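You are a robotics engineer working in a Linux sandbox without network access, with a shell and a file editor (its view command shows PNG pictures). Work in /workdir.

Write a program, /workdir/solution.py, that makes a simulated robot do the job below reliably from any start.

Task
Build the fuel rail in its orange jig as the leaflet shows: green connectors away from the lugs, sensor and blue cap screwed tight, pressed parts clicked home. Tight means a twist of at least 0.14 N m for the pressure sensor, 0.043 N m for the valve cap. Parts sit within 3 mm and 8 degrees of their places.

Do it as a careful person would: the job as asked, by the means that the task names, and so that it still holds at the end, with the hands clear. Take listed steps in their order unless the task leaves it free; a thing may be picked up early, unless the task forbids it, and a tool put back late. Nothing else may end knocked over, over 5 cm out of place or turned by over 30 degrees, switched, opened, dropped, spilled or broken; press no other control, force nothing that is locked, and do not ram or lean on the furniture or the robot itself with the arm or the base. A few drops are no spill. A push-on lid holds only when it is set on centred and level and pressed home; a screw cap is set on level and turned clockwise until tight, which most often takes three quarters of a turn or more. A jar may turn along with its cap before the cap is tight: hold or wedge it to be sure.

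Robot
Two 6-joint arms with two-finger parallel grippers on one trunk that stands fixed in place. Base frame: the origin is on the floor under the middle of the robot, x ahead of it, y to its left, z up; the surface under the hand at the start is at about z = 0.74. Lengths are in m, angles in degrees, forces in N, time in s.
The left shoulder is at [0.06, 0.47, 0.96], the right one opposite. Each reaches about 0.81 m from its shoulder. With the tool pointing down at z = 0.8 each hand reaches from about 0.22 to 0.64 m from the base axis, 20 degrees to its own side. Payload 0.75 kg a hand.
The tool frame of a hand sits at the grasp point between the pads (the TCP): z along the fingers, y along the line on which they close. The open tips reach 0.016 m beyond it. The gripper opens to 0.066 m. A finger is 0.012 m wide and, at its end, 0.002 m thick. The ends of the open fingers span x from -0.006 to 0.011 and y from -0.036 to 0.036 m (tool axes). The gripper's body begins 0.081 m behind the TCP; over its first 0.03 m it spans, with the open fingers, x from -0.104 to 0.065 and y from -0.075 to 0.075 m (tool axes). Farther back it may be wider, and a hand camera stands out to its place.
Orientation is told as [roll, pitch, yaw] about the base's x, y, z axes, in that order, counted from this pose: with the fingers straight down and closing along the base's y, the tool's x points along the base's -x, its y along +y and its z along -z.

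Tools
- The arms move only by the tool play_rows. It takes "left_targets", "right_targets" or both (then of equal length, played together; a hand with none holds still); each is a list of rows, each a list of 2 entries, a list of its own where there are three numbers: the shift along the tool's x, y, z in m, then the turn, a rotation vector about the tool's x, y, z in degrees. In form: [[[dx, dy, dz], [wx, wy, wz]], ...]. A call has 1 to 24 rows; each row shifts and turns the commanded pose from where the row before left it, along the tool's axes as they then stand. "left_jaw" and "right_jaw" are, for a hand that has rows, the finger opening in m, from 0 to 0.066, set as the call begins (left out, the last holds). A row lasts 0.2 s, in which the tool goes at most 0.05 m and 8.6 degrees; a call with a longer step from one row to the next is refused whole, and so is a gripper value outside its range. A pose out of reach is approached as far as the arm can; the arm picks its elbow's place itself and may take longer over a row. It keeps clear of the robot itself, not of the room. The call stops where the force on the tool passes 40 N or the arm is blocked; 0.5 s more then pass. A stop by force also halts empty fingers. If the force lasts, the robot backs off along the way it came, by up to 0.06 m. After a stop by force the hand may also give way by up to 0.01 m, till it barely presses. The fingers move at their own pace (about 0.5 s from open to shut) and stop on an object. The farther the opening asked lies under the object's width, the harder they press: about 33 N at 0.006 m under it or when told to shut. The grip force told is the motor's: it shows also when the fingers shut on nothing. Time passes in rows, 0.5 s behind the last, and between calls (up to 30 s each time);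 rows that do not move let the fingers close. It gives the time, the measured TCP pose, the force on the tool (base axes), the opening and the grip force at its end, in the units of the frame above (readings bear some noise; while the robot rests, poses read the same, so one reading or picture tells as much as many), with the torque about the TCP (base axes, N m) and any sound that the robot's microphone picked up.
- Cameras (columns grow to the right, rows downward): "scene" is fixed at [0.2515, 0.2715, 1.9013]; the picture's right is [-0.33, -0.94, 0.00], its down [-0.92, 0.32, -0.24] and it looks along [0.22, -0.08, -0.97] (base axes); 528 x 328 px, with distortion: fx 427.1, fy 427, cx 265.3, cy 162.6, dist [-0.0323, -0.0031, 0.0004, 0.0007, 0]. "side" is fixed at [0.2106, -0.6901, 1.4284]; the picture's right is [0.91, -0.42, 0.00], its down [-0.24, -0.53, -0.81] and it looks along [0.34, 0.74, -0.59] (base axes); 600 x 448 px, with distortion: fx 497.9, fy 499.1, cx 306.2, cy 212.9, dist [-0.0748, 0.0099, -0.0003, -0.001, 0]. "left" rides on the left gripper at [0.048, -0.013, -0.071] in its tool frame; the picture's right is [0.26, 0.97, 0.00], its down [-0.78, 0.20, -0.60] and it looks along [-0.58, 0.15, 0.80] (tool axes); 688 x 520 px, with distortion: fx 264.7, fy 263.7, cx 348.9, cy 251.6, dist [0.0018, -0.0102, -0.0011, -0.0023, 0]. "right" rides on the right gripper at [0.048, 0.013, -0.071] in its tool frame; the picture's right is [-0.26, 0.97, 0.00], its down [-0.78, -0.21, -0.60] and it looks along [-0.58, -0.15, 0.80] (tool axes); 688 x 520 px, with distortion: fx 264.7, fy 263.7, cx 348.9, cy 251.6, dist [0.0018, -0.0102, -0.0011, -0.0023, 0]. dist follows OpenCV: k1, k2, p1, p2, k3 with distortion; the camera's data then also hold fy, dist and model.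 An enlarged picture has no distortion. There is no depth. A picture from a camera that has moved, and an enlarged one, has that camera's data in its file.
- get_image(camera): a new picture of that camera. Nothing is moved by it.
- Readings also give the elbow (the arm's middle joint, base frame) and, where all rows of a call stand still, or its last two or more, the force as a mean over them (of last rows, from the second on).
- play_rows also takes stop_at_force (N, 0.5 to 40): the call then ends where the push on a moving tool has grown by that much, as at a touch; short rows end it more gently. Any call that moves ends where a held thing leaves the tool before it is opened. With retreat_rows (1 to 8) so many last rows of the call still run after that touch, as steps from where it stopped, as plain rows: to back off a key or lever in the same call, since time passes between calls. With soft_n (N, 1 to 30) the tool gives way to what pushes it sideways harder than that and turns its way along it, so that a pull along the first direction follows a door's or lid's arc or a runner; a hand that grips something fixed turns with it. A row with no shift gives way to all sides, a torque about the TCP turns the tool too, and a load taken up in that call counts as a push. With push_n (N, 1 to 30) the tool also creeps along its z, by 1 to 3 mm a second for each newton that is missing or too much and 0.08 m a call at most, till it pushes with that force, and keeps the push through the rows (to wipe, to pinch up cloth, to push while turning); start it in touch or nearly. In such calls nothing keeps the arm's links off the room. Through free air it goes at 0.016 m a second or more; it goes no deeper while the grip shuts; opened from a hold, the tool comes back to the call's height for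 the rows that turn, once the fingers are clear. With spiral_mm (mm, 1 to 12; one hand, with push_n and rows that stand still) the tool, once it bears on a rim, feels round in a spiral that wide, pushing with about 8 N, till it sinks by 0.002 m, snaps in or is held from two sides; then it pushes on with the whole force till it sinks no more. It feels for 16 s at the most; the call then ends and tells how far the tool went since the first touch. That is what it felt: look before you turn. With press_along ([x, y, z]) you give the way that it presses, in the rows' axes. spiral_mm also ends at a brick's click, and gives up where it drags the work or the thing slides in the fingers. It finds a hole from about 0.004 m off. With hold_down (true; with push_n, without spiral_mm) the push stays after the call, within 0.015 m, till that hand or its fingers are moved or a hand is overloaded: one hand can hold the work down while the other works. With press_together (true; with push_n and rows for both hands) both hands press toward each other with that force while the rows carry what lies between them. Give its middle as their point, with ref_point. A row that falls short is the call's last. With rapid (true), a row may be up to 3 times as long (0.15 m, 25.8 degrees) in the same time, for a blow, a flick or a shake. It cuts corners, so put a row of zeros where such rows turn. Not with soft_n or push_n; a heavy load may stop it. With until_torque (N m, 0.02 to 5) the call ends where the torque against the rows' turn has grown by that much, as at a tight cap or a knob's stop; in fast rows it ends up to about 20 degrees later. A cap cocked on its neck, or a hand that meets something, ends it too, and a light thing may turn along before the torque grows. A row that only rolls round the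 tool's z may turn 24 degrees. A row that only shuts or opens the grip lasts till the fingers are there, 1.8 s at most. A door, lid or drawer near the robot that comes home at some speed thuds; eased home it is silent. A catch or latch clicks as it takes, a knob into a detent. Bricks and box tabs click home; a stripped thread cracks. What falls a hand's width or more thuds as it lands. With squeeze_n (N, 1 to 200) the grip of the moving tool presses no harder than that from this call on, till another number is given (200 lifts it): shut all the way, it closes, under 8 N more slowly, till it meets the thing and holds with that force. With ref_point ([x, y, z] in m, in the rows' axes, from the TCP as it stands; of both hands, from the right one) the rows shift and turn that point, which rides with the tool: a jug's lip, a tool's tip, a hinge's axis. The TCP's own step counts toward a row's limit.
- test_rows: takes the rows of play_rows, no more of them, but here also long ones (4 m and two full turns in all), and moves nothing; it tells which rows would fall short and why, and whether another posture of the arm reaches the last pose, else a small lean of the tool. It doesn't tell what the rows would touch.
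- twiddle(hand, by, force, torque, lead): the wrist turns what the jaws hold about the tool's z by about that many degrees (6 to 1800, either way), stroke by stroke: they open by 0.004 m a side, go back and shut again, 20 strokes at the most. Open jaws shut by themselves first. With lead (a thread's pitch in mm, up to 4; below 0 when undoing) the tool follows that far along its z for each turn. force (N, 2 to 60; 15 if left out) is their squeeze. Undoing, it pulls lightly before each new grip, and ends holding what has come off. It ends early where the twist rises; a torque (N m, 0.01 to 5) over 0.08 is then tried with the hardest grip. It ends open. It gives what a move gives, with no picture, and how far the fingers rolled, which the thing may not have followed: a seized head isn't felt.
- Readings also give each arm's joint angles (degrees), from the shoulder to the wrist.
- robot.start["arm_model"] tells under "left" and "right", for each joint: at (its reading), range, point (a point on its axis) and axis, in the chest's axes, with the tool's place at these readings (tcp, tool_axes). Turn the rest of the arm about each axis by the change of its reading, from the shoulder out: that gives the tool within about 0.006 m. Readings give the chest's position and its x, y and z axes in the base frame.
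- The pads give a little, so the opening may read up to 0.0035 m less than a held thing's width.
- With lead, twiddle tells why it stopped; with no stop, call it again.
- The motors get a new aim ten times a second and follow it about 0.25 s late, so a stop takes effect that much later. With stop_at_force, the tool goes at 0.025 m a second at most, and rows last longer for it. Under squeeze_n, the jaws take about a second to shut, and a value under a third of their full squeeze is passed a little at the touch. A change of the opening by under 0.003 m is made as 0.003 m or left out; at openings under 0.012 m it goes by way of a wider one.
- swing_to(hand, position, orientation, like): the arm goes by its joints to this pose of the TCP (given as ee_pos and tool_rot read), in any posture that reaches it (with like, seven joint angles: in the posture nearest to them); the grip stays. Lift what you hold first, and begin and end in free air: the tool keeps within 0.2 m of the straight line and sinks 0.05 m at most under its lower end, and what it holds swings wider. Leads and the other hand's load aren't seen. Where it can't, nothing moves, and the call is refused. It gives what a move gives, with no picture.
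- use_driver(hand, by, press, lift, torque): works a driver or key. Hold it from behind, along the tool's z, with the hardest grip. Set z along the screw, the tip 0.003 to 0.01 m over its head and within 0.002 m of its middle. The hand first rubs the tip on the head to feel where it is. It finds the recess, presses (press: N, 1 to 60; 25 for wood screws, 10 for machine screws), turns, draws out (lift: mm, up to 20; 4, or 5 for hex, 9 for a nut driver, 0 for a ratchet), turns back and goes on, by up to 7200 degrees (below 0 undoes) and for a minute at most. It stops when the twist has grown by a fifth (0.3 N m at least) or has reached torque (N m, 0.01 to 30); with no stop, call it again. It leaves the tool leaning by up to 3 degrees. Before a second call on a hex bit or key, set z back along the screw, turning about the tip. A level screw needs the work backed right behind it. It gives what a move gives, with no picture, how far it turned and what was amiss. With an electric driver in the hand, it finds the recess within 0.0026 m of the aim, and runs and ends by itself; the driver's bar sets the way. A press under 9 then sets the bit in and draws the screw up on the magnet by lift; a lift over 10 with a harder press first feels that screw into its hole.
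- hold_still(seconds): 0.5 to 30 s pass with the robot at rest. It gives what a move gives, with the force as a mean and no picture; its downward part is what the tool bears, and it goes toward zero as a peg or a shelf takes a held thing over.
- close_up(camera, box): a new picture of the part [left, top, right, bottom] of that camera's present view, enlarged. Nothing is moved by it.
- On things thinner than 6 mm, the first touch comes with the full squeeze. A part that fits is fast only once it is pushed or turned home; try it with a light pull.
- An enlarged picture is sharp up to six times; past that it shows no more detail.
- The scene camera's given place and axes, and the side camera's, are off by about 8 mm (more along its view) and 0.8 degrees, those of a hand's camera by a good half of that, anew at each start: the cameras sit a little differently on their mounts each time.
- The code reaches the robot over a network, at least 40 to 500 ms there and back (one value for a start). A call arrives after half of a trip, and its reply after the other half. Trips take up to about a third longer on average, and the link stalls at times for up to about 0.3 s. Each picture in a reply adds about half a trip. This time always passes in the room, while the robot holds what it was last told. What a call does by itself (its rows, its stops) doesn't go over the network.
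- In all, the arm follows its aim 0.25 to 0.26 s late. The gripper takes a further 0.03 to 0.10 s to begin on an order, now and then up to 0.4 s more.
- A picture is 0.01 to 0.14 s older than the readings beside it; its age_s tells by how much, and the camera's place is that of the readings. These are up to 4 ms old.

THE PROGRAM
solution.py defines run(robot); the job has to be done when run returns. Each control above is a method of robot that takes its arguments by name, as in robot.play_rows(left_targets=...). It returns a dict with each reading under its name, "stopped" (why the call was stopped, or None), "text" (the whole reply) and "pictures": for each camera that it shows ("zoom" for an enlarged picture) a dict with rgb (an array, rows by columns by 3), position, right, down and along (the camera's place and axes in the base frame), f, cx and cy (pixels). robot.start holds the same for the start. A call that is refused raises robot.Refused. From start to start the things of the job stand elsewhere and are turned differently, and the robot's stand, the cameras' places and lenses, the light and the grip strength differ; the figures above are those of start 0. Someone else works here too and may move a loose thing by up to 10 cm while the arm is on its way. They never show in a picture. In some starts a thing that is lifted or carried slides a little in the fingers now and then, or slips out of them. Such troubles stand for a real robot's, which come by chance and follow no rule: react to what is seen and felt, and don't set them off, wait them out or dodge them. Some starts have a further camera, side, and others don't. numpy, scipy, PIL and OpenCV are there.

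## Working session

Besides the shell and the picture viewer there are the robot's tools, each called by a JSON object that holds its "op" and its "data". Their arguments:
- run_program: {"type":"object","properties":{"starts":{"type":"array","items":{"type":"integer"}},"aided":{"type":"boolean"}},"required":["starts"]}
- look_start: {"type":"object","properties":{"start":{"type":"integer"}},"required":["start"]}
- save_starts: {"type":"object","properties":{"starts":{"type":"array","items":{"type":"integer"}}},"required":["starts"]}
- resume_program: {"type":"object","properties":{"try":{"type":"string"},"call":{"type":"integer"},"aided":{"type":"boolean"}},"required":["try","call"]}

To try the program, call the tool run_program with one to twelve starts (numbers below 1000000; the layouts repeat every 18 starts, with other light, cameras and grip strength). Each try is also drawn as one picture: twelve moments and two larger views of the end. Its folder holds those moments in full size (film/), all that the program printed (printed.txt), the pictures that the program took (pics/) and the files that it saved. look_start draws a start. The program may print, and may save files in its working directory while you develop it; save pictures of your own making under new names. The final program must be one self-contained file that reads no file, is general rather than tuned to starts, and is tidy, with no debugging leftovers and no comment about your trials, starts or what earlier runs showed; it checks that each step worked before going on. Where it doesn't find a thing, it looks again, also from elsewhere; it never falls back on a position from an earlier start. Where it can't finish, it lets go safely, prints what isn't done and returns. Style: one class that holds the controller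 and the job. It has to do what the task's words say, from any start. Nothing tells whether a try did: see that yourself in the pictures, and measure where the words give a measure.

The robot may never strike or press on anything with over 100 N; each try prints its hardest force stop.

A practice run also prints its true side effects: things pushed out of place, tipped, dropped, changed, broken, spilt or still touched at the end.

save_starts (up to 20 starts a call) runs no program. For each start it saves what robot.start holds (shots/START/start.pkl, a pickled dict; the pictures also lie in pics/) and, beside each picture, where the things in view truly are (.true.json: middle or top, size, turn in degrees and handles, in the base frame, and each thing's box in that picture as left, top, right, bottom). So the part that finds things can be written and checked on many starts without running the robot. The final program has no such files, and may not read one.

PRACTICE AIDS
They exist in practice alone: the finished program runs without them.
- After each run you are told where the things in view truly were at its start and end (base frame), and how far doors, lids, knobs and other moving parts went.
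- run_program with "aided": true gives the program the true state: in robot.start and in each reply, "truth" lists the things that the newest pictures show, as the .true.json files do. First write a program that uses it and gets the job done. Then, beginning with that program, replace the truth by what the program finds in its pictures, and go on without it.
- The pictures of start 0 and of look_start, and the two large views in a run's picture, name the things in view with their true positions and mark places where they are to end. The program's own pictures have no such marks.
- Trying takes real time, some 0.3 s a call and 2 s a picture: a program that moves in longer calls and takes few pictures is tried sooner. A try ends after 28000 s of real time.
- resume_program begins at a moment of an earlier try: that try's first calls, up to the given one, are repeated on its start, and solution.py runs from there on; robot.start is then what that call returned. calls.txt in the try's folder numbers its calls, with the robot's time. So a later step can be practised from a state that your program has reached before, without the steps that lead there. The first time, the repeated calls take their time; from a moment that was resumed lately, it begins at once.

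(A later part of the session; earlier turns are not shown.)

```bash
cd /workdir; cat src/f_find.py
```

```text
    # ------------------------------------------------------------ finding the parts

    def ground(self, point):
        """The height of what a loose part at this point rests on: the table or the plate of the jig."""
        return 8.0 if abs(point[0]) < 215 and abs(point[1] - 9) < 49 else 0.3

    def map_clutter(self, views):
        """Bars the back of the bench where no view shows it bare; the leaflet there leans away from its foot."""
        cell, size = 4.0, (215, 400)
        to_base, corner = inverse(self.base @ shift(z=TABLE_HEIGHT)), np.array([140.0, -800.0])
        bare = np.zeros(size[::-1], bool)
        for view in views:
            light, a, b = np.moveaxis(view.tones, -1, 0)
            odd = ((light > 0.25) | (np.hypot(a, b) > 0.25)) & (silhouette(view, self.fixed) == 0)
            seen_from = Record(**{**vars(view), 'pose': to_base @ view.pose})
            odd, shown = plan_view(seen_from, np.float32(odd), 0.0, corner, size, cell)
            odd = cv2.morphologyEx(np.uint8(shown & (odd > 0.5)), cv2.MORPH_CLOSE, square(5)) | ~shown
            bare |= shown & (cv2.morphologyEx(odd, cv2.MORPH_OPEN, square(9)) == 0)
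        x = corner[0] + cell * np.arange(size[0])
        barred = np.maximum.accumulate((~bare & (x > to_base[0, 3] + 170)) | (x > 810), axis=1)
        heights = np.uint8(np.minimum(barred * (15 + 2 * cell * np.cumsum(barred, axis=1)), 255))
        heights[:, 0], heights[:, 1:11] = 200, 130
        to_map = shift(*-MAP_CORNER) @ inverse(to_base) @ shift(*corner) @ np.diag([cell, cell, 1, 1])
        self.barred = cv2.warpAffine(heights, to_map[:2, [0, 1, 3]], MAP_SIZE[::-1], flags=cv2.INTER_NEAREST,
                                     borderMode=cv2.BORDER_REPLICATE)
        self.maps = {}

    def in_the_open(self, point):
        column, row = (point[:2] - MAP_CORNER).astype(int)
        return bool(self.on_bench(point)) and self.barred[row, column] == 0

    def fallen_rails(self, view, pixel):
        """The poses, with the mark at this pixel, in which the rail may have come down on what is under it."""
        shape, mark = DRAWINGS['rail'], MARKS['rail'][1]
        yaws, rolls, pitches = np.mgrid[-35:36:2.5, 0:360:20, -12:13:2] * DEG
        poses = turn('z', self.rail_heading + yaws) @ turn('y', pitches) @ turn('x', rolls)
        heights = np.full(yaws.shape, 30.0)
        for _ in range(4):
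            poses[..., :3, 3] = on_level(view, pixel, heights[..., None]) - poses[..., :3, :3] @ mark
            heights -= [self.headroom(row, shape.skin[::6], 0) for row in poses]
        lowest = (poses @ shift(z=12))[..., 2, 3].argmin(-1)
        poses = np.take_along_axis(poses, lowest[..., None, None, None], 2).reshape(-1, 4, 4)
        return list(poses[poses[:, 2, 3] < 75])

    def guesses(self, kind, view, pixel):
        """The least misfit, and the likeliest poses, of a resting part whose mark is at this pixel."""
        shape, mark = DRAWINGS[kind], MARKS[kind][1]
        poses = self.fallen_rails(view, pixel) if kind == 'rail' and self.rail_heading is not None else []
        for pose in resting_turns(kind):
            lowest, anchor = carried(pose, shape.corners)[:, 2].min(), carried(pose, mark)
            spot = on_level(view, pixel, anchor[2] - lowest)
            spot = on_level(view, pixel, anchor[2] - lowest + self.ground(spot))
            poses.append(shift(*(spot - anchor)) @ pose)
        slid = [slide(view, shape, pose, 15 if kind == 'damper' else 7) for pose in poses]
        misfits, poses = zip(*sorted(slid, key=lambda guess: guess[0]))
        standing = [pose for pose in poses[4:] if abs(pose[2, 2]) > 0.99 and kind != 'rail']
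        return misfits[0] + 0.4 * (1 - showing(view, shape, poses[0])), list(poses[:4]) + standing

    def recognise(self, kind, view, guesses, views):
        """The best fit, in all the views, that grows from guesses made in one of them."""
        shape, best, blockers = DRAWINGS[kind], Record(merit=0.0), self.fixed + self.blockers()
        for guess in guesses:
            doubt, pose = self.rest_doubt(guess, 3), guess
            if kind == 'rail' and self.rail_heading is not None:
                doubt = scatter(4, (10, 1.5, 1.5))
                pose = search(view, shape, guess, doubt, self.rng)
            pose = refine([view], shape, pose, doubt, (3, 2, 1.5), self.fixed).pose
            others = [other for other in views if showing(other, shape, pose) > 0.2]
            fit = refine(others, shape, pose, doubt, (4, 3, 2, 1.5, 1, 1), self.fixed, guess)
            share, count = agreement(others, shape, fit.pose, blockers)
            fit.merit = share * min(1, 0.55 + 0.3 * count) - 0.01 * fit.stray - 0.05 * (MARKS[kind][0] == METAL)
            best = max(best, fit, key=lambda option: option.merit)
        return best

    @staticmethod
    def rest_doubt(pose, height):
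        """How far a resting part may be from a guess: one that stands is level, one that lies may lean."""
        standing = abs(pose[2, 2]) > 0.99
        doubt = scatter((3, 3, 0.3), (0.3, 0.3, 5)) if standing else scatter((3, 3, height), 7)
        to_part = adjoint(frame(pose[:3, :3].T, 0))
        return to_part @ doubt @ to_part.T

    def candidates(self, kind, views):
        """The patches in the views that may be a part of this kind, the best first."""
        paint, _, least, _ = MARKS[kind]
        found, screened = [], []
        for view in views:
            found += [Record(view=view, pixel=pixel, spot=on_level(view, pixel, 12.0), size=min(area / least, 3))
                      for pixel, area in patches(view, paint, self.blockers()) if least < area < 14 * least]
        for patch in sorted(found, key=lambda option: -option.size * self.rng.uniform(1, 1.1)):
            near = [other.misfit for other in screened if np.linalg.norm(other.spot - patch.spot) < 15]
            if len(near) < 3 and min(near, default=1) > 0.3 and len(screened) < 100 and self.in_the_open(patch.spot):
                patch.misfit, patch.guesses = self.guesses(kind, patch.view, patch.pixel)
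                screened.append(patch)
        return sorted([patch for patch in screened if patch.misfit < 0.8], key=lambda option: option.misfit)

    def find_parts(self, views, enough):
        """Gives the parts whose places aren't known the best fits in these views, if they have enough merit."""
        def take(fit, least):
            if lost and fit.merit > least:
                middle = carried(fit.pose, DRAWINGS[kind].middle)
                if all(np.linalg.norm(carried(pose, shape.middle) - middle) > 8 for shape, pose in self.blockers()):
                    lost.pop().pose = fit.pose

        for view in views:
            view.distances = edge_distances(view.tones)
        for kind in MARKS:
            lost, fits = [part for part in self.parts if part.kind == kind and part.pose is None], []
            for patch in self.candidates(kind, views) if lost else []:
                column, row = np.int32(patch.pixel)
                if lost and len(fits) < 16 and not silhouette(patch.view, self.blockers())[row, column]:
                    fits.append(self.recognise(kind, patch.view, patch.guesses, views))
                    take(fits[-1], SURE)
            for doubtful in sorted(fits, key=lambda option: -option.merit):
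                take(doubtful, enough)

    def scan(self, around=None, reach=2000.0):
        """Views that show the bench, or the part of it round a point, twice over."""
        grid = np.meshgrid(np.arange(240, 790, 20), np.arange(-670, 680, 20), TABLE_HEIGHT)
        cells = carried(self.base, np.stack(grid, -1).reshape(-1, 3))
        wanted = 2.0 * (np.linalg.norm(cells - (0 if around is None else around), axis=1) < reach)
        nearest = np.argmin([np.linalg.norm(cells - self.shoulder(arm), axis=1) for arm in self.arms], axis=0)
        views = []
        for k, arm in enumerate(self.arms):
            for _ in range(8):
                own = np.flatnonzero((nearest == k) & (wanted > 0))
                if (wanted[own] ** 2).sum() < min(60, reach / 5) or arm.held:
                    break
                poses = self.facing(arm, cells[self.rng.choice(own, 500)], 340, hand_turns(self.rng, 500, 35), -0.25)
                q, usable = self.joints(arm, poses)
                usable &= (self.headroom(poses, self.riders(arm), 30) > 30) & (abs(q[:, 3]) < 90 * DEG)
                cameras = poses[usable] @ arm.camera
                sight = cells - cameras[:, None, :3, 3]
                pixels = project(self.lenses[arm.name], sight @ cameras[:, :3, :3])
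                shown = (abs(pixels - (344, 128)) < (325, 112)).all(-1) & (unit(sight)[..., 2] < -0.72)
                gains = shown @ (wanted ** 2 * np.where(nearest == k, 1, 0.5)) / (4 + abs(q[usable] - arm.q).max(1))
                self.travel(arm, poses[usable][gains.argmax()])
                wanted = np.maximum(wanted - shown[gains.argmax()], 0)
                views += [self.picture(arm, zoom=1.8, middle=(x, 0)) for x in (0, PICTURE[0])]
        return views

    def survey(self, around=None, reach=2000.0):
        views = self.scan(around, reach)
        for view in views:
            self.sight_jig(view)
        if not self.blockers() and around is None:
            self.map_clutter(views)
        self.find_parts(views, LIKELY if around is None else SURE)

    def look_for(self, part):
        """Searches the bench round the place where a part has gone missing."""
        if part.kind == 'rail':
            self.rail_heading = heading(part.pose)
        spot, part.pose = carried(part.pose, part.drawing.middle) * (1, 1, 0), None
        for reach in (60 + part.drawing.radius, 160 + part.drawing.radius):
            if part.pose is None:
                self.survey(spot, reach)

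    def follow(self, view, shape, poses, doubt, blockers):
        """The fit of a drawing that is expected near one of some poses; if it isn't there, the search is widened."""
        view.distances, poses, best = edge_distances(view.tones), np.reshape(poses, (-1, 4, 4)), Record(merit=-1.0)
        scale = view.focal / np.linalg.norm(carried(poses[0], shape.middle) - view.pose[:3, 3])
        spins = SPINS[:4 if shape is DRAWINGS['sensor'] else 1]
        for spread, pose in product((0, 2, 12), [pose @ spin for pose in poses for spin in spins]):
            start = search(view, shape, pose, doubt * spread, self.rng, blockers) if spread else pose
            fit = refine([view], shape, start, doubt * max(spread / 2, 1), (0.8 * scale, 0.5 * scale, 3, 2, 1.5, 1.5),
                         blockers, pose)
            fit.merit = agreement([view], shape, fit.pose, blockers)[0] - 0.003 * spread
            best = max(best, fit, key=lambda option: option.merit)
            if best.merit > PLAIN:
                break
        return best

    def framing(self, part, pose, margin):
        """Points that frame a part, or the middle of a long one, with a margin."""
        corners = part.drawing.corners
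        low, high = np.maximum(corners.min(0), -80) - margin, np.minimum(corners.max(0), 80) + margin
        return carried(pose, block(*np.c_[low, high].ravel()))

    def examine(self, arm, part):
        """Mends a resting part's pose from a close view; tells whether it was there."""
        view, blockers = self.picture(arm, self.framing(part, part.pose, 8), 3), self.fixed + self.blockers(part)
        seats = [step.seat for step in self.steps if step.part is part]
        fit = self.follow(view, part.drawing, [part.pose] + seats, self.rest_doubt(part.pose, 0.8), blockers)
        if fit.merit < SURE and not seats:
            mark = project(view, carried(inverse(view.pose) @ fit.pose, MARKS[part.kind][1]))
            for guess in self.guesses(part.kind, view, mark)[1]:
                other = self.follow(view, part.drawing, guess, self.rest_doubt(guess, 0.8), blockers)
                fit = other if other.merit > max(fit.merit + 0.05, SURE) else fit
        if fit.merit > LIKELY:
            part.pose = fit.pose
        return fit.merit > LIKELY

    def covered(self, part, camera):
        """The share of a part's upper half that other parts hide from a camera."""
        points = carried(part.pose, part.drawing.skin[part.drawing.skin[:, 2] > part.drawing.middle[2]][::5])
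        return np.any([hidden(shape, carried(inverse(pose), points), (inverse(pose) @ camera)[:3, 3])
                       for shape, pose in self.fixed + self.blockers(part)], axis=0).mean()

    def look_at(self, part):
        """Takes a hand to where its camera has a free and slanting view of a part; gives that arm."""
        middle, options = carried(part.pose, part.drawing.middle), []
        for arm in self.arms:
            poses = self.facing(arm, middle, 160, hand_turns(self.rng, 800, 50))
            q, usable = self.joints(arm, poses)
            usable &= self.headroom(poses, self.riders(arm), 20) > 15
            costs = strain(q) / 2 + 0.3 * abs(q - arm.q).max(1) + \
                4 * abs(unit((poses @ arm.camera)[:, :3, 3] - middle)[:, 2] - 0.78)
            options += [(costs[k] + 10 * self.covered(part, poses[k] @ arm.camera), arm, poses[k])
                        for k in np.flatnonzero(usable)[:60]]
        _, arm, pose = min(options, key=lambda option: option[0])
        self.travel(arm, pose)
        return arm

    def follow_held(self, view, part, tool, adrift, blockers):
        """The fit of a held part, in a hand whose place is this uncertain; it may have swung round between the pads."""
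        pads, best = shift(PAD_X, 0, BITES[0][0]), Record(merit=-1.0)
        for swing in np.outer(np.arange(0, 57, 8 if part.kind == 'rail' else 28), (1, -1)).ravel()[1:]:
            in_hand = pads @ turn('y', swing * DEG) @ inverse(pads) @ part.in_hand
            to_middle = adjoint(shift(*-part.drawing.middle) @ inverse(in_hand) @ pads)
            doubt = to_middle @ (scatter((0.6, 0.3, 1.0), (1.5, 4.0, 2.0)) + scatter(adrift, 0)) @ to_middle.T
            fit = self.follow(view, part.drawing, tool @ in_hand, doubt, blockers)
            fit.merit += -0.06 if swing else 0.06
            best = max(best, fit, key=lambda option: option.merit)
            if best.merit > SURE:
                break
        return best

    def examine_held(self, arm, view):
        """Mends the pose of the part in the hand; tells whether it was seen."""
        part, tool = arm.held, view.pose @ inverse(arm.camera)
        fit = self.follow_held(view, part, tool, 0.0, self.blockers())
        if fit.merit > LIKELY:
            part.in_hand = inverse(tool) @ fit.pose
        return fit.merit > LIKELY
```

```bash
cd /workdir; cat src/g_handle.py; cat src/e_setup.py
```

```text
    # ------------------------------------------------------------ choosing grasps

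    def effort(self, arm, poses, spans, part):
        """How awkward and how tight tool poses are, with the fingers shut and open as far as their spans tell."""
        lean, (q, usable) = np.pi - slant(poses), self.joints(arm, poses)
        usable &= lean < 52 * DEG
        stretched = (shoulder_load(q, part.weight) > SHOULDER_LIFTS) * (1 + np.maximum(q[:, 1] / DEG - 48, 0) ** 2 / 25)
        strained = np.maximum(strain(q), strain(self.joints(arm, shift(z=25) @ poses)[0]))
        cost, spans = np.where(usable, 2 * lean + strained + stretched, np.inf), np.broadcast_to(spans, (len(q), 2))
        for setback in arm.setbacks:
            cost += 4 * ((abs(poses - setback)[:, :3] @ (25, 25, 25, 1)).max(1) < 15)
        for shut, wide in np.unique(spans[usable], axis=0):
            rows = (spans == (shut, wide)).all(1)
            for opening in (wide, shut):
                rows &= np.isfinite(cost)
                room = self.headroom(poses[rows], fingers(opening), 1, part)
                cost[rows] += np.where(room < -1.5, np.inf, (room < 0.8) * (3 - room))
            rows &= np.isfinite(cost)
            for margin, price in ((3, 1.5), (6, 0.4)):
                cost[rows] += price * (self.headroom(poses[rows], fingers(wide), margin, part) < 0.8)
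            room = self.headroom(poses[rows], HAND_SKIN, 6, part)
            cost[rows] += np.where(room < 2, np.inf, np.maximum(25 - room, 0) / 25 + np.maximum(8 - room, 0))
        return cost

    def delivery_effort(self, arm, poses):
        """The effort of taking what the arm holds to these tool poses."""
        cost = self.effort(arm, poses, grasps_of(arm.held.kind).spans[arm.held.grasp], arm.held)
        return np.where(arm.pinned & (self.joints(arm, poses)[0][:, 1] < arm.q[1]), np.inf, cost)

    @staticmethod
    def askew(kind, leans):
        """The drawback of fitting a part whose axis leans against the hand's; leaning one way, it hides its seat."""
        awry = leans / DEG - 3
        return 0.0 if kind == 'rail' else np.where(abs(awry - 5) < 35, (awry / np.where(awry > 0, 12, 9)) ** 2, np.inf)

    @staticmethod
    def over_a_stroke(kind, costs):
        """From the efforts at each spin, the worst in the quarter turn that a screwed part has to make from there."""
        return np.max([np.roll(costs, k, -1) for k in range(7)], axis=0) if kind in PITCHES else costs

    def fitting_efforts(self, part, seat):
        """For each arm and grasp, the effort of fitting the part with it."""
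        grasps = grasps_of(part.kind)
        drawbacks = np.where(grasps.ends == TOP, grasps.drawbacks + self.askew(part.kind, grasps.leans), np.inf)
        costs, rows = np.array([drawbacks, drawbacks]), np.isfinite(drawbacks)
        for arm, cost in zip(self.arms, costs):
            cost[rows] += self.effort(arm, seat @ inverse(grasps.poses[rows]), grasps.spans[rows], part)
            if part.kind not in KEYED:
                spun = self.over_a_stroke(part.kind, cost.reshape(-1, len(SPINS)))
                cost[:] = np.repeat(spun.min(1), len(SPINS))
        return costs

    def picking_efforts(self, part, pose, fitting, detour=SETTING):
        """For each arm and grasp, the effort of picking the part up at a pose and of all that has to follow."""
        grasps, costs = grasps_of(part.kind), []
        poses, stands = pose @ inverse(grasps.poses), (part.kind not in LYING) & (abs(grasps.leans) < 41 * DEG)
        for arm, own, other in zip(self.arms, fitting, fitting[::-1]):
            handing = np.where((grasps.ends == FOOT) & (abs(grasps.leans) > 55 * DEG), HANDING + other.min(), np.inf)
            setting = detour + np.where(stands | (part.kind == 'rail'), 0, HANDING) + fitting.min()
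            onward = np.min([own, handing, setting], axis=0)
            costs.append(self.effort(arm, poses, grasps.spans, part) + grasps.drawbacks + onward)
        return np.array(costs)

    def plan_meeting(self, giver, fitting):
        """The other arm's best grasp on what the giver holds, its effort, and where the giver should hold it out."""
        part, taker, best = giver.held, self.other(giver), Record(cost=np.inf)
        grasps, costs = grasps_of(part.kind), fitting[self.arms.index(taker)].copy()
        takes, rows = part.in_hand @ inverse(grasps.poses), np.argsort(costs)[:150]
        for opening in np.unique(grasps.openings[rows]):
            same = rows[grasps.openings[rows] == opening]
            points = np.vstack([fingers(opening), fingers(opening - 9), HAND_SKIN[::2]])
            points = points @ np.swapaxes(takes[same, :3, :3], 1, 2) + takes[same, None, :3, 3]
            gaps = distance_from(hand_hulls(giver.opening + 3), points).min(1)
            costs[same] += np.where(gaps > 1.5, 4 / np.maximum(gaps, 1.5), np.inf)
        spots = carried(self.base, self.rng.uniform((290, -90, 80), (460, 90, 190), (4000, 3)) + (0, 0, TABLE_HEIGHT))
        poses = shift(*spots.T) @ hand_turns(self.rng, 4000, 80)
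        for grasp in rows[np.argsort(costs[rows])[:8]]:
            cost, hands = costs[grasp] + spots[:, 2] / 150, ((giver, poses), (taker, poses @ takes[grasp]))
            for arm, options in hands:
                q, usable = self.joints(arm, options)
                cost = cost + np.where(usable, strain(q) + 0.3 * (np.pi - slant(options)) ** 4, np.inf)
            for k in np.argsort(cost)[:20]:
                if cost[k] < best.cost and all(self.headroom(options[k], self.riders(arm), 30) > 25 and
                                               self.headroom(options[k] @ shift(z=-130), HAND_SKIN, 5) > 0
                                               for arm, options in hands):
                    best = Record(cost=cost[k], grasp=grasp, pose=poses[k], fitting=costs[grasp])
        return best

    def rests_for(self, part):
        """The turns in which a held part is best set down: steady, with the fingers side by side over the table."""
        tilts = {'rail': (0,), 'ring': (0, 45, 135)}.get(part.kind, (0, 90, 180))
        spins = {'rail': 360, 'injector': 180, 'sensor': 60}.get(part.kind, 15)
        rests = np.array([turn('y', tilt * DEG) @ turn('z', spin * DEG) for tilt in tilts
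                          for spin in range(0, 360, spins)])
        rests[:, 2, 3] = 0.3 - (part.drawing.corners @ rests[:, 2, :3].T).min(0)
        hands = rests @ inverse(part.in_hand)
        tips = (fingers(grasps_of(part.kind).openings[part.grasp]) @ hands[:, 2, :3].T + hands[:, 2, 3]).min(0)
        drops = np.maximum(1.5 - tips, 0)
        awry = abs(hands[:, 2, 1]) + drops / 8 + 9 * (np.pi - slant(hands) > 52 * DEG) + \
            (part.kind in LYING) * abs(rests[:, 2, 2]) - (part.kind == 'ring') * rests[:, 2, 2]
        return (shift(z=drops) @ rests)[awry < awry.min() + 0.1]

    def plan_setting(self, arm, fitting):
        """A free place on the table for what the arm holds, from which it is best taken further."""
        part, rests, count = arm.held, self.rests_for(arm.held), 40000
        spots = np.c_[self.rng.uniform(240, 700, count), self.rng.normal(0, 260, count), np.zeros(count)]
        poses = shift(*(carried(self.base, spots) * (1, 1, 0)).T) @ turn('z', self.rng.uniform(0, 2 * np.pi, count)) @ \
            rests[self.rng.integers(len(rests), size=count)]
        q, free = self.joints(arm, poses @ inverse(part.in_hand))
        free &= (strain(q) < 4) & (q[:, 1] > (arm.q[1] if arm.pinned else -np.pi))
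        with self.as_built(self.steps[:self.last_step(part)]):
            for point in part.drawing.skin[::3]:
                spots = poses[free, :3, :3] @ point + poses[free, :3, 3]
                free[free] = (self.heights(spots, 12 if part.kind == 'rail' else 22) == 0) & self.on_bench(spots, 15)
            poses, swings = poses[free][:2000], abs(q - arm.q).max(1)[free][:2000]
            costs = self.delivery_effort(arm, poses @ inverse(part.in_hand)) / 2 + swings
            rows = []
            for taker in self.arms:
                beyond = np.maximum(np.linalg.norm(poses[:, :2, 3] - self.shoulder(taker)[:2], axis=1) - 500, 0)
                order = np.argsort(costs + beyond / 30 + self.rng.uniform(0, 1.2, len(costs)))
                rows += [k for k in order[:20] if np.isfinite(costs[k])]
            rows.sort(key=lambda k: costs[k] + self.picking_efforts(part, poses[k], fitting, 3 * SETTING).min())
        return next((pose for pose in poses[rows] if self.overloaded(arm, arm.q) or
                     self.route(arm, shift(z=20) @ pose @ inverse(part.in_hand))[1] < 8), None)

    # ------------------------------------------------------------ handling

    def slipped(self, arm):
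        """Whether the fingers have shut on nothing where they should hold a part."""
        return arm.held is not None and arm.opening < grasps_of(arm.held.kind).widths[arm.held.grasp] - 6

    def standoff(self, arm, pose, part):
        """A pose back along the tool's axis, with room for the hand, from which the camera sees the work."""
        poses = pose @ shift(z=-np.arange(50, 130, 10))
        return poses[np.argmax(self.headroom(poses, self.riders(arm), 5, part) > 6)]

    def close_on(self, arm, part, grasp, pose):
        """Comes in along the tool's axis and shuts the fingers on a part; gives its pose in the hand, if it is there."""
        grasps = grasps_of(part.kind)
        arm.jaw, planned, depth = grasps.openings[grasp], grasps.poses[grasp], grasps.depths[grasp]
        goal, spot = pose @ inverse(planned), np.array([PAD_X, 0, depth])
        near, deep = goal @ shift(z=-30), goal @ shift(z=2.5 * (part.kind == 'rail'))
        self.drive(arm, self.straight(arm, self.pose(arm), near, 20) + self.straight(arm, near, deep, 6), True)
        miss = carried(inverse(self.pose(arm)) @ goal, spot) - spot
        if (TIP - depth) / 2 < miss[2] < 7:
            self.move(arm, deep @ shift(z=miss[2]), 6, True)
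            miss = carried(inverse(self.pose(arm)) @ goal, spot) - spot
        if np.linalg.norm(miss) < 7 and depth + miss[2] < TIP:
            self.grip(arm, 0.0, squeeze_n=SQUEEZES.get(part.kind, 200))
            if -6 < arm.opening - grasps.widths[grasp] < 2.5:
                return shift(*miss * (1, 0, 1)) @ planned
        arm.setbacks.append(goal)
        self.grip(arm, grasps.openings[grasp])
        self.move(arm, self.pose(arm) @ shift(z=-40), 12)
        return None

    def let_go(self, arm, back=40):
        """Opens the fingers and draws them back along their axis."""
        part, arm.held, arm.pinned = arm.held, None, False
        self.grip(arm, max(grasps_of(part.kind).openings[part.grasp], arm.jaw))
        self.move(arm, self.pose(arm) @ shift(z=-back), 12)

    def take(self, part, fitting):
        """Grips a part with the grasp that suits what follows, after a close look at it; gives the arm that has it."""
        grasps, arm = grasps_of(part.kind), None
        for _ in range(4):
            costs, poses = self.picking_efforts(part, part.pose, fitting), part.pose @ inverse(grasps.poses)
            if arm:
                swings = np.arccos(np.clip(((poses[:, :3, :3] * self.pose(arm)[:3, :3]).sum((1, 2)) - 1) / 2, -1, 1))
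                costs += 0.7
                costs[self.arms.index(arm)] += np.minimum(swings, 0.7) - 0.7
            index, grasp = np.unravel_index(costs.argmin(), costs.shape)
            if np.isinf(costs.min()):
                return None
            if arm is self.arms[index] and swings[grasp] < 0.7:
                break
            arm = self.arms[index]
            arm.jaw = min(grasps.openings[grasp] + 20, OPEN)
            self.travel(arm, self.standoff(arm, poses[grasp], part))
            if not self.examine(arm, part):
                arm.setbacks.append(poses[grasp])
                self.look_for(part)
                return None
        in_hand = self.close_on(arm, part, grasp, part.pose)
        if in_hand is None:
            return None
        arm.held, part.in_hand, part.grasp, part.pose = part, in_hand, grasp, None
        return arm

    def pick(self, part, fitting):
        """Takes a part and lifts it, after making room at it if need be; gives the arm that has it."""
        for bearable in (6.5, 6.5, 6.5, 8, 12, 16):
            if part.pose is not None and self.room_at(part) > bearable + 20 * (part.kind == 'rail'):
                self.free(part)
        arm = None if part.pose is None else self.take(part, fitting)
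        if arm:
            self.move(arm, shift(z=30) @ self.pose(arm), 8)
        return arm

    def still_holds(self, arm):
        """Tells whether the part is still in the hand; one that has slipped out is looked for."""
        if self.slipped(arm):
            part = arm.held
            part.pose = self.pose(arm) @ part.in_hand
            self.let_go(arm)
            self.look_for(part)
        return arm.held is not None

    def put_down(self, arm, fitting):
        """Sets the held part on a free place of the table; tells whether there was one."""
        part = arm.held
        for _ in range(3):
            pose, before = self.plan_setting(arm, fitting), part.in_hand
            if pose is None or not self.travel(arm, shift(z=20) @ pose @ inverse(before)):
                return pose is not None
            seen = self.examine_held(arm, self.picture(arm, self.framing(part, self.pose(arm) @ before, 12), 3))
            if not apart(before, part.in_hand, 10, 8):
                break
        self.move(arm, pose @ inverse(part.in_hand), 4, True)
        part.pose = shift(z=0.3 - carried(pose, part.drawing.corners)[:, 2].min()) @ pose
        self.let_go(arm)
        if not seen or abs(np.sin(2 * slant(pose))) > 0.5:
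            self.look_for(part)
        return True

    def lower(self, arm):
        """Lowers the held part onto whatever is under it, and lets it go there."""
        part = arm.held
        self.move(arm, shift(z=1 - self.headroom(self.pose(arm), self.riders(arm), 1)) @ self.pose(arm), 4)
        part.pose = self.pose(arm) @ part.in_hand
        self.let_go(arm)
        self.look_for(part)

    def hand_over(self, giver, meeting):
        """The giver holds the part out by its foot, and the other hand takes it by its top."""
        part, taker = giver.held, self.other(giver)
        grasps = grasps_of(part.kind)
        if not self.travel(giver, meeting.pose):
            return
        pose = self.pose(giver) @ part.in_hand
        goal, taker.jaw = pose @ inverse(grasps.poses[meeting.grasp]), min(grasps.openings[meeting.grasp] + 20, OPEN)
        self.travel(taker, goal @ shift(z=-130), alone=False)
        self.move(taker, goal @ shift(z=-50), 30)
        view, in_hand = self.picture(taker, self.framing(part, pose, 12), 3), None
        fit = self.follow_held(view, part, self.pose(giver), 1.0, [(fingertip_drawing(giver.opening), self.pose(giver))])
        if fit.merit > LIKELY and apart(pose, fit.pose, 10, 12):
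            part.in_hand = inverse(self.pose(giver)) @ fit.pose
        elif fit.merit > LIKELY:
            in_hand = self.close_on(taker, part, meeting.grasp, fit.pose)
        if in_hand is None:
            self.move(taker, goal @ shift(z=-130), 30)
            return
        self.let_go(giver, 110)
        taker.held, part.in_hand, part.grasp = part, in_hand, meeting.grasp

    # ------------------------------------------------------------ getting ready

    def find_jig(self, arm):
        """Looks along the bench for the jig, and makes its frame that of the work."""
        for x, y, yaw in ((450, 0, 0), (450, 150, 0), (400, -100, 30), (520, 100, -30), (350, 300, 0)):
            turned_hand = self.base @ turn('z', yaw * DEG) @ turn('y', -8 * DEG) @ frame(FINGERS_DOWN, 0)
            spot = carried(self.base, (x, -y * arm.side, TABLE_HEIGHT))
            pose = self.facing(arm, spot, 330, turned_hand)
            self.travel(arm, pose)
            view = self.picture(arm)
            guess = jig_guess(view)
            if guess.score < 0.2:
                continue
            before, self.base = self.base, inverse(guess.pose) @ self.base
            if not self.fixed:
                if self.sight_jig(view, scatter((12, 12, 10), (3, 3, 2.5))):
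                    self.fixed = [(FIXTURE, np.eye(4))]
                    return True
            else:
                view.pose = inverse(guess.pose) @ view.pose
                found = self.sight_jig(view, scatter((12, 12, 10), (3, 3, 2.5)))
                if found:
                    self.base = before
                    self.calibrate(arm, 4)
                    return True
            self.base = before
        return False

    def study_jig(self, arm, count):
        """Looks at the jig from the poses that teach most about the arm's errors."""
        for _ in range(2 * count):
            if len(arm.sightings) >= count:
                break
            spots = np.c_[self.rng.uniform(-230, 230, 300), np.zeros((300, 2))]
            poses = self.facing(arm, spots, 230, hand_turns(self.rng, 300, 45))
            q, reached = self.joints(arm, poses)
            reached &= (self.headroom(poses, self.riders(arm), 40) > 60) & (abs(q[:, 3]) < 100 * DEG)
            gains = []
            for option in q[reached][:50]:
                slopes = self.camera_slopes(arm, option)[1]
                gain = np.linalg.slogdet(slopes @ arm.doubt @ slopes.T + POSE_NOISE)[1]
                gains.append(gain - 0.5 * abs(option - arm.q).max())
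            self.travel(arm, poses[reached][np.argmax(gains)])
            self.sight_jig(self.picture(arm))

    def get_ready(self):
        self.lenses = {name: Record(focal=shot['f'], centre=np.array([shot['cx'], shot['cy']]))
                       for name, shot in self.reading['pictures'].items()}
        for arm in self.arms:
            self.anchor(arm)
        for arm in self.arms:
            self.travel(arm, self.base @ frame(FINGERS_DOWN, (330, -330 * arm.side, TABLE_HEIGHT + 230)))
            self.find_camera(arm)
            self.grip(arm, OPEN)
            if not self.find_jig(arm):
                return False
            behind = carried(self.base, block(inverse(self.base)[0, 3] + 170, 1300, -900, 900, 0, 1))
            fill(self.barred, behind[:, :2] - MAP_CORNER, 255)
            self.maps = {}
            self.study_jig(arm, 8)
        return True
```

```bash
cd /workdir; cat src/b_shapes.py
```

```text
# ---------------------------------------------------------------- drawings

METAL, PALE, BLACK, ORANGE, RED, AMBER, YELLOW, BRASS, GREEN, BLUE = range(10)
BACKDROP = -1


def solid(corners, paint, step=3.0, foot=False):
    """A convex piece. Each crease sample holds: point, tangent, and for both faces normal, way in and paint."""
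    corners = np.array(corners, float)
    hull = ConvexHull(corners)
    normals, middles = hull.equations[:, :3], corners[hull.simplices].mean(1)
    creases = []
    for a, neighbours in enumerate(hull.neighbors):
        for k, b in enumerate(neighbours):
            start, end = corners[np.delete(hull.simplices[a], k)]
            on_floor = max(start[2], end[2]) < corners[:, 2].min() + 1e-6
            if b < a or normals[a] @ normals[b] > 0.999 or (on_floor and not foot):
                continue
            count, tangent = round(np.linalg.norm(end - start) / step), unit(end - start)
            ways = [unit(way - tangent * (way @ tangent)) for way in middles[[a, b]] - start]
            creases += [np.r_[start + (i + 0.5) / count * (end - start), tangent, normals[a], normals[b],
                              ways[0], ways[1], paint, paint] for i in range(count)]
    planes = np.unique(hull.equations.round(6), axis=0)
    return Record(creases=creases, bands=[], cones=[], planes=[planes], hulls=[corners])


def turned(profile, x=0.0, y=0.0, step=2.0, opaque=True):
    """A round piece from its profile of (radius, height[, paint from here on]), drawn up the outside."""
    knots = np.array([knot[:2] for knot in profile], float)
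    paints = []
    for knot in profile:
        paints.append(knot[2] if len(knot) > 2 else paints[-1])
    ways = unit(np.diff(knots, axis=0))
    creases, bands, cones, hulls = [], [], [], []
    for k in range(1, len(knots) - 1):
        (radius, z), before, after = knots[k], ways[k - 1], ways[k]
        count = max(10, int(2 * np.pi * radius / step))
        for angle in (np.arange(count) + 0.37 * k) * 2 * np.pi / count:
            c, s = np.cos(angle), np.sin(angle)
            flat = np.array([(before[1], -before[0]), (after[1], -after[0]), -before, after])
            creases.append(np.r_[x + radius * c, y + radius * s, z, -s, c, 0,
                                 (flat[:, [0, 0, 1]] * [c, s, 1]).ravel(), paints[k - 1], paints[k]])
    around = np.arange(12) * np.pi / 6
    for low, high, way, paint in zip(knots, knots[1:], ways, paints):
        count = int(np.linalg.norm(high - low) / step * 1.5 + 0.3) if way[1] > 0.3 else 0
        bands += [np.r_[x, y, low + (i + 0.5) / count * (high - low), way, paint] for i in range(count)]
        cones.append(np.r_[x, y, low, high - low])
        if way[1] > 0.3:
            rims = [np.c_[x + r * np.cos(around), y + r * np.sin(around), np.full(12, z)]
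                    for r, z in np.linspace(low, high, 2 + int(abs(high - low)[0] / 1.5))]
            hulls += [np.vstack(pair) for pair in zip(rims, rims[1:])]
    return Record(creases=creases, bands=bands, cones=cones * opaque, planes=[], hulls=hulls * opaque)


def bulk(corners):
    """A piece that is only in the way; its edges aren't looked for."""
    return Record(creases=[], bands=[], cones=[], planes=[], hulls=[np.array(corners, float)])


def block(x0, x1, y0, y1, z0, z1, chamfer=0.0):
    corners = []
    for x, dx in ((x0, chamfer), (x1, -chamfer)):
        for y, dy in ((y0, chamfer), (y1, -chamfer)):
            corners += [(u, v, z) for u, v in ((x + dx, y), (x, y + dy)) for z in (z0, z1 - chamfer)]
            corners.append((x + dx, y + dy, z1))
    return np.unique(corners, axis=0)


def plate(x, y, half_x, half_y, radius, z0, z1):
    return [(x + sx * (half_x - radius + radius * np.cos(a)), y + sy * (half_y - radius + radius * np.sin(a)), z)
            for sx in (1, -1) for sy in (1, -1) for a in np.arange(4) * np.pi / 6 for z in (z0, z1)]


def hexagon(x, y, flats, z0, z1, phase=0.0):
    return [(x + flats / 3 ** 0.5 * np.cos(a), y + flats / 3 ** 0.5 * np.sin(a), z)
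            for a in np.arange(6) * np.pi / 3 + phase for z in (z0, z1)]


def drawing(*pieces):
    """Pieces joined to one drawing."""
    def stack(name, width):
        return np.array([row for piece in pieces for row in getattr(piece, name)]).reshape(-1, width)

    planes = [group for piece in pieces for group in piece.planes]
    hulls = [hull for piece in pieces for hull in piece.hulls]
    corners = np.vstack(hulls)
    middle = (corners.min(0) + corners.max(0)) / 2
    return Record(creases=stack('creases', 20), bands=stack('bands', 7), cones=stack('cones', 6),
                  planes=np.vstack(planes + [np.zeros((0, 4))]), firsts=np.cumsum([0] + list(map(len, planes)))[:-1],
                  hulls=hulls, corners=corners, skin=np.vstack([corners, stack('creases', 20)[::4, :3]]), middle=middle,
                  radius=np.linalg.norm(corners - middle, axis=1).max())


def distance_from(hulls, points):
    """About how far points lie outside a set of convex hulls."""
    return np.min([(points @ planes[:, :3].T + planes[:, 3]).max(-1)
                   for planes in (np.unique(ConvexHull(hull).equations.round(4), axis=0) for hull in hulls)], axis=0)


def hidden(shape, points, eye):
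    """Which points the drawing hides from the eye."""
    sight, covered = eye - points, np.zeros(len(points), bool)
    if len(shape.planes):
        slope = sight @ shape.planes[:, :3].T
        entering = slope < -1e-9
        crossing = -(points @ shape.planes[:, :3].T + shape.planes[:, 3]) / np.where(abs(slope) < 1e-9, 1e-9, slope)
        enter = np.maximum.reduceat(np.where(entering, crossing, 0), shape.firsts, 1)
        leave = np.minimum.reduceat(np.where(entering, 1, crossing), shape.firsts, 1)
        covered |= (np.maximum(enter, 0) < np.minimum(leave, 1)).any(1)
    if len(shape.cones):
        x, y, r, z, dr, dz = shape.cones.T
        climb = np.where(abs(sight[:, 2:]) < 1e-4, 1e-4, sight[:, 2:])
        t0, dt = (z - points[:, 2:]) / climb, dz / climb
        ax, ay = points[:, :1] + t0 * sight[:, :1] - x, points[:, 1:2] + t0 * sight[:, 1:2] - y
        bx, by = dt * sight[:, :1], dt * sight[:, 1:2]
        a, b = bx * bx + by * by - dr * dr + 1e-12, ax * bx + ay * by - r * dr
        square = b * b - a * (ax * ax + ay * ay - r * r)
        for sign in (1, -1):
            s = (sign * np.sqrt(np.maximum(square, 0)) - b) / a
            covered |= ((square > 0) & (s >= 0) & (s <= 1) & (t0 + s * dt > 0) & (t0 + s * dt < 1)).any(1)
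    return covered


def outline(shape, eye):
    """The edges facing the eye, as rows of point, tangent, way across, outward way, paint before and after."""
    c = shape.creases
    sight = unit(eye - c[:, :3])
    first, second = (c[:, 6:9] * sight).sum(1) > 0.02, (c[:, 9:12] * sight).sum(1) > 0.02
    across = c[:, 15:18] * second[:, None] - c[:, 12:15] * first[:, None]
    across[second & ~first] *= -1
    rows = [np.c_[c[:, :6], across, unit(c[:, 6:9] + c[:, 9:12]), np.where(first, c[:, 18], c[:, 19]),
                  np.where(first & second, c[:, 19], BACKDROP)][first | second]]
    x, y, r, z, dr, dz, paint = shape.bands.T
    grazing = (r - dr / dz * (z - eye[2])) / np.maximum(np.hypot(eye[0] - x, eye[1] - y), 1e-6)
    for sign in (1, -1):
        angle = np.arctan2(eye[1] - y, eye[0] - x) + sign * np.arccos(np.clip(grazing, -1, 1))
        cos, sin = np.cos(angle), np.sin(angle)
        normal = np.c_[dz * cos, dz * sin, -dr]
        rows.append(np.c_[x + r * cos, y + r * sin, z, dr * cos, dr * sin, dz, normal, normal,
                          paint, np.full(len(x), BACKDROP)][abs(grazing) < 0.97])
    return np.vstack(rows)


# ---------------------------------------------------------------- the things of the job

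RAIL_SEAT = shift(z=26.0)
HOLDER_X, HOLDER_Y, HOLDER_TOP = 290.0, 65.0, 20.0
HOLDER_HOLES = [(side * HOLDER_X, HOLDER_Y + (k - 1.5) * 58, radius)
                for side, radii in ((-1, [7.1] * 4), (1, [6.6, 6.2, 5.5, 5.5])) for k, radius in enumerate(radii)]
CUPS, LUG_HOLE = (-139.5, -46.5, 46.5, 139.5), 26.0
ORANGE_BLOCKS = [(-18, 18, -22, 22)] + [box for s in (1, -1) for box in (
    (93 * s - 14, 93 * s + 14, -12, 41), (165 * s - 18, 165 * s + 18, -22, 22))]


def fixture_drawing():
    """The jig and the two strips of holes beside it."""
    pieces = [solid(plate(0, 9, 215, 49, 6, 0, 8), PALE, 8)]
    pieces += [solid(block(*box, 8, 26, 2.7), ORANGE, 5, foot=True) for box in ORANGE_BLOCKS]
    for s in (1, -1):
        cheek = ((12.5, 26), (22, 26), (22, 39), (15.5, 39), (12.5, 34.2))
        pieces += [solid([(165 * s + x, side * y, z) for x in (-12, 12) for y, z in cheek], ORANGE, 4)
                   for side in (1, -1)]
        stop = ((190.5, 8), (200, 8), (200, 39), (193.5, 39), (190.5, 34.2))
        pieces.append(solid([(s * x, y, z) for y in (-14, 14) for x, z in stop], ORANGE, 4, foot=True))
        pieces.append(solid(plate(s * HOLDER_X, HOLDER_Y, 26, 122, 7, 0, 6), PALE, 9))
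        pieces.append(solid(plate(s * HOLDER_X, HOLDER_Y, 15, 102.6, 1.5, 6, HOLDER_TOP), PALE, 9))
        pieces += [bulk(hexagon(206.5 * s, 9 + y, 10, 8, 13)) for y in (-40, 40)]
        pieces += [bulk(hexagon(s * HOLDER_X + x, HOLDER_Y + y, 10, 6, 11)) for x in (-17, 17) for y in (-112, 112)]
    pieces += [turned([(r + 1, HOLDER_TOP, PALE), (r, HOLDER_TOP), (r - 0.1, HOLDER_TOP - 1)], x, y, opaque=False)
               for x, y, r in HOLDER_HOLES]
    return drawing(*pieces)


def rail_drawing():
    def boss(x, radius, top, mouth, bore):
        return turned([(radius + 1, 18, METAL), (radius, 18), (radius, top - 0.6), (radius - 0.6, top),
                       (mouth, top), (bore, top - mouth + bore), (bore, 18)], x, step=2.5)

    pieces = [solid(block(-190, 190, -12, 12, 0, 18, 2.8), METAL, 5)]
    pieces += [boss(x, 10.1, 32, 8.5, 6.9) for x in CUPS] + [boss(0, 11, 28, 7.4, 6.1), boss(93, 9.4, 28, 7.2, 5.8)]
    for x in (-93, 93):
        pieces.append(solid(plate(x, 22, 12, 17, 3, 0, 10), METAL))
        pieces.append(turned([(7.2, 10, METAL), (6.2, 10), (5.2, 9), (5.2, 8)], x, LUG_HOLE, opaque=False))
    pieces.append(turned([(4, 18, METAL), (4, 41.2), (5.2, 42.4), (4, 43.6), (4, 56.5), (3, 58), (0, 58)], 179))
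    pieces.append(solid(hexagon(-93, 0, 13, 18, 27, 30 * DEG), BRASS, foot=True))
    pieces.append(turned([(3.9, 27, BRASS), (3.9, 35.2), (3.1, 36), (0, 36)], -93))
    return drawing(*pieces)


def injector_drawing():
    """O-ring end at the origin, connector towards -y."""
    half = block(-8, 8, -6.05, 6.05, 0, 11.05, 1.85)
    connector = carried(shift(z=34.3) @ turn('x', 114.3 * DEG) @ shift(z=16.5), np.vstack([half, -half]))
    body = [(0, 0, METAL), (5.2, 0), (6.6, 1.8), (6.6, 3.6, BLUE), (6.6, 5.6, METAL), (6.6, 11, BLACK), (8.35, 11),
            (8.35, 45), (7.8, 45, METAL), (7.8, 55), (4.7, 55), (4.7, 77.1), (3.5, 78.3), (0, 78.3)]
    return drawing(turned(body), solid(connector, GREEN, 2, foot=True))


def sensor_drawing():
    top = [(8.5, 20.2, BRASS), (8.5, 21.6), (10.85, 21.6), (10.85, 25.7), (9.05, 27.5), (8.3, 27.5, BLACK), (8.3, 44),
           (7.3, 45), (0, 45)]
    return drawing(turned([(0, 0, BRASS), (4.55, 0), (5.55, 1.9), (5.55, 9.8)]), turned(top),
                   solid(hexagon(0, 0, 24, 10.7, 19.3) + hexagon(0, 0, 22.2, 9.8, 20.2), BRASS, 2, foot=True))


def cap_drawing(radius, height, bore, paint):
    return drawing(turned([(bore, 3, paint), (bore, 0.4), (radius, 0.4), (radius, height - 1), (radius - 1, height),
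                           (0, height)], step=1.5))


FIXTURE = fixture_drawing()
DRAWINGS = {
    'rail': rail_drawing(),
    'injector': injector_drawing(),
    'sensor': sensor_drawing(),
    'ring': drawing(turned([(5.2, 1.5, AMBER), (5.2, 0.5), (10.5, 0.5), (10.5, 9.5), (10, 10), (6.2, 10), (5.2, 9),
                            (5.2, 1.5)], step=1.5)),
    'nozzle cap': cap_drawing(7.4, 18, 5.2, YELLOW),
    'inlet cap': cap_drawing(7.45, 18, 5.0, RED),
    'valve cap': cap_drawing(7.15, 16, 4.6, BLUE),
    'bush': drawing(turned([(0, 0, BLACK), (3.9, 0), (4.9, 1.2), (4.9, 8), (8.9, 8), (8.9, 21.4), (8.2, 22.1),
                            (5.05, 22.1, METAL), (3.1, 22.1, BLACK), (0, 22.1)], step=1.5)),
    'damper': drawing(turned([(0, 0.2, METAL), (4.6, 0.2), (5.5, 1.4), (5.5, 10), (9.1, 10), (16, 14, PALE),
                              (16, 27.2, METAL), (12, 32.1, PALE), (0, 32.1)])),
}

# What gives a part away: a paint, where on the part it is, its least area, and the (tilt, spin) degrees it rests in.
ANY_WAY = ((0, 0), (90, 0), (180, 0))
MARKS = {
    'rail': (BRASS, (-93, 0, 27), 30, ((0, 0),)),
    'injector': (GREEN, (0, -17, 26), 60, ((80, 0), (94, 0), (80, 180), (94, 180), (88, -40), (88, -140))),
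    'sensor': (BRASS, (0, 0, 15), 120, ((88, 0), (100, 0), (88, 30), (100, 30), (55, 0), (0, 0), (180, 0))),
    'ring': (AMBER, (0, 0, 6), 90, ((0, 0), (90, 0))),
    'nozzle cap': (YELLOW, (0, 0, 9), 80, ANY_WAY),
    'inlet cap': (RED, (0, 0, 9), 80, ANY_WAY),
    'valve cap': (BLUE, (0, 0, 8), 70, ANY_WAY),
    'bush': (BLACK, (0, 0, 13), 110, ANY_WAY),
    'damper': (METAL, (0, 0, 19), 150, (*ANY_WAY, (51, 0), (129, 0))),
}

# Sections of a finger in the tool frame: z, x from, x to, inner face beyond half the opening, thickness.
FINGER = np.array([(15.8, -1.5, 8.5, 0.1, 1.6), (-24.6, -15.7, 16.4, 3.9, 15.6), (-45, -27, 28, 5, 23),
                   (-66, -31, 31, 5, 23)])
TIP, PAD_X = FINGER[0, 0], 3.5
HAND_BLOCKS = [(-42, 42, -75, 75, -125, -72), (-104, -30, -26, 26, -135, -81), (30, 66, -28, 28, -95, -62),
               (-36, 36, -36, 36, -235, -120)]


def finger_corners(side, opening, sections=FINGER):
    return np.array([(x, side * (opening / 2 + inner + depth), z) for z, x0, x1, inner, thickness in sections
                     for x in (x0, x1) for depth in (0, thickness)])


def fingertip_drawing(opening):
    """The front part of both fingers, with the window in their inner faces."""
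    pieces = []
    for side in (1, -1):
        pieces.append(solid(finger_corners(side, opening, FINGER[:2]), BLACK, 1.0))
        apex = np.array([3.0, side * (opening / 2 + 2.1), -5.7])
        window = []
        for x in (6.8, -6.1):
            way = np.array([x, side * (opening / 2 + 3.85), -24.6]) - apex
            window += [np.r_[apex + t * way, unit(way), 0, -side, 0, 0, -side, 0, -1, 0, 0, 1, 0, 0, BLACK, BLACK]
                       for t in np.linspace(0.05, 0.95, 18)]
        pieces.append(Record(creases=window, bands=[], cones=[], planes=[], hulls=[]))
    return drawing(*pieces)


def skin(x0, x1, y0, y1, z0, z1, step):
    """Points on the faces of a box."""
    grid = np.stack(np.meshgrid(*[np.linspace(a, b, int(np.ceil((b - a) / step)) + 1)
                                  for a, b in ((x0, x1), (y0, y1), (z0, z1))]), -1).reshape(-1, 3)
    return grid[((grid == (x0, y0, z0)) | (grid == (x1, y1, z1))).any(1)]


def finger_skin():
    """Points on the finger at +y of a shut hand."""
    layers = []
    for z in np.r_[np.arange(TIP, -10, -2.5), np.arange(-12, -67, -6)]:
        x0, x1, inner, thickness = [np.interp(-z, -FINGER[:, 0], column) for column in FINGER.T[1:]]
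        layers.append(skin(x0, x1, inner, inner + thickness, z, z, 4 if z > -10 else 8))
    return np.vstack(layers)


FINGER_SKIN = finger_skin()
HAND_SKIN = np.vstack([skin(*box, 16) for box in HAND_BLOCKS])


def fingers(opening):
    return np.vstack([(FINGER_SKIN + [0, opening / 2, 0]) * [1, side, 1] for side in (1, -1)])


def hand_hulls(opening):
    return [block(*box) for box in HAND_BLOCKS] + [finger_corners(side, opening, FINGER[k:k + 2])
                                                   for side in (1, -1) for k in range(len(FINGER) - 1)]


# Where a part may be gripped: the height on its axis, its width there, the end that is held, and the drawback.
TOP, FOOT = 0, 1
HOLDS = {
    'rail': ((26, 22, TOP, 0),),
    'injector': ((50.5, 15.6, TOP, 0), (12.5, 16.7, FOOT, 0), (61, 9.4, TOP, 3)),
    'sensor': ((35, 16.6, TOP, 0), (15, 27.7, FOOT, 0), (2, 11.1, FOOT, 0.5)),
    'ring': ((6.3, 21, TOP, 0),),
    'nozzle cap': ((10, 14.8, TOP, 0), (16, 14.8, TOP, 1), (2, 14.8, FOOT, 1)),
    'inlet cap': ((10, 14.9, TOP, 0), (16, 14.9, TOP, 1), (2, 14.9, FOOT, 1)),
    'valve cap': ((9, 14.3, TOP, 0), (14.5, 14.3, TOP, 1), (1.5, 14.3, FOOT, 1)),
    'bush': ((16.5, 17.8, TOP, 0), (20.3, 17.8, TOP, 1), (-0.3, 9.8, FOOT, 0), (5.5, 9.8, FOOT, 0)),
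    'damper': ((21, 32, TOP, 0), (3, 11, FOOT, 0)),
}
# How deep in the hand the held spot lies, how much wider than the part the fingers come down, and the drawback.
BITES = ((11.3, 9, 0), (13.8, 5.5, 1))


@cache
def grasps_of(kind):
    """Every way to hold a part that keeps the fingers off the rest of it; the poses are the part's in the tool frame."""
    shape, rows = DRAWINGS[kind], []
    near = [hull for hull in shape.hulls if abs(hull[:, 0]).min() < 40 or np.ptp(hull[:, 0]) > 80]
    leans = np.arange(-50, 51, 5) if kind == 'rail' else np.r_[-170:181:10, -135, -125, -55, -45, -35, 35, 45, 55, 125, 135]
    for (height, width, end, drawback), (depth, gap, shallow) in product(HOLDS[kind], BITES):
        points = np.vstack([fingers(width + 2), fingers(width + gap)])
        points = points[points[:, 2] > -30]
        for lean in leans * DEG:
            poses = shift(PAD_X, 0, depth) @ turn('y', lean) @ turn('x', np.pi) @ SPINS @ shift(z=-height)
            tried = poses if kind in ('rail', 'injector') else poses[:1]
            free = distance_from(near, (points - tried[:, None, :3, 3]) @ tried[:, :3, :3]).min(1) > 0.2
            rows += [(pose, (width, width + gap), width, width + gap, depth, end, lean, drawback + shallow)
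                     for pose in poses[np.broadcast_to(free, len(poses))]]
    names = ('poses', 'spans', 'widths', 'openings', 'depths', 'ends', 'leans', 'drawbacks')
    return Record(**dict(zip(names, map(np.array, zip(*rows)))))
```

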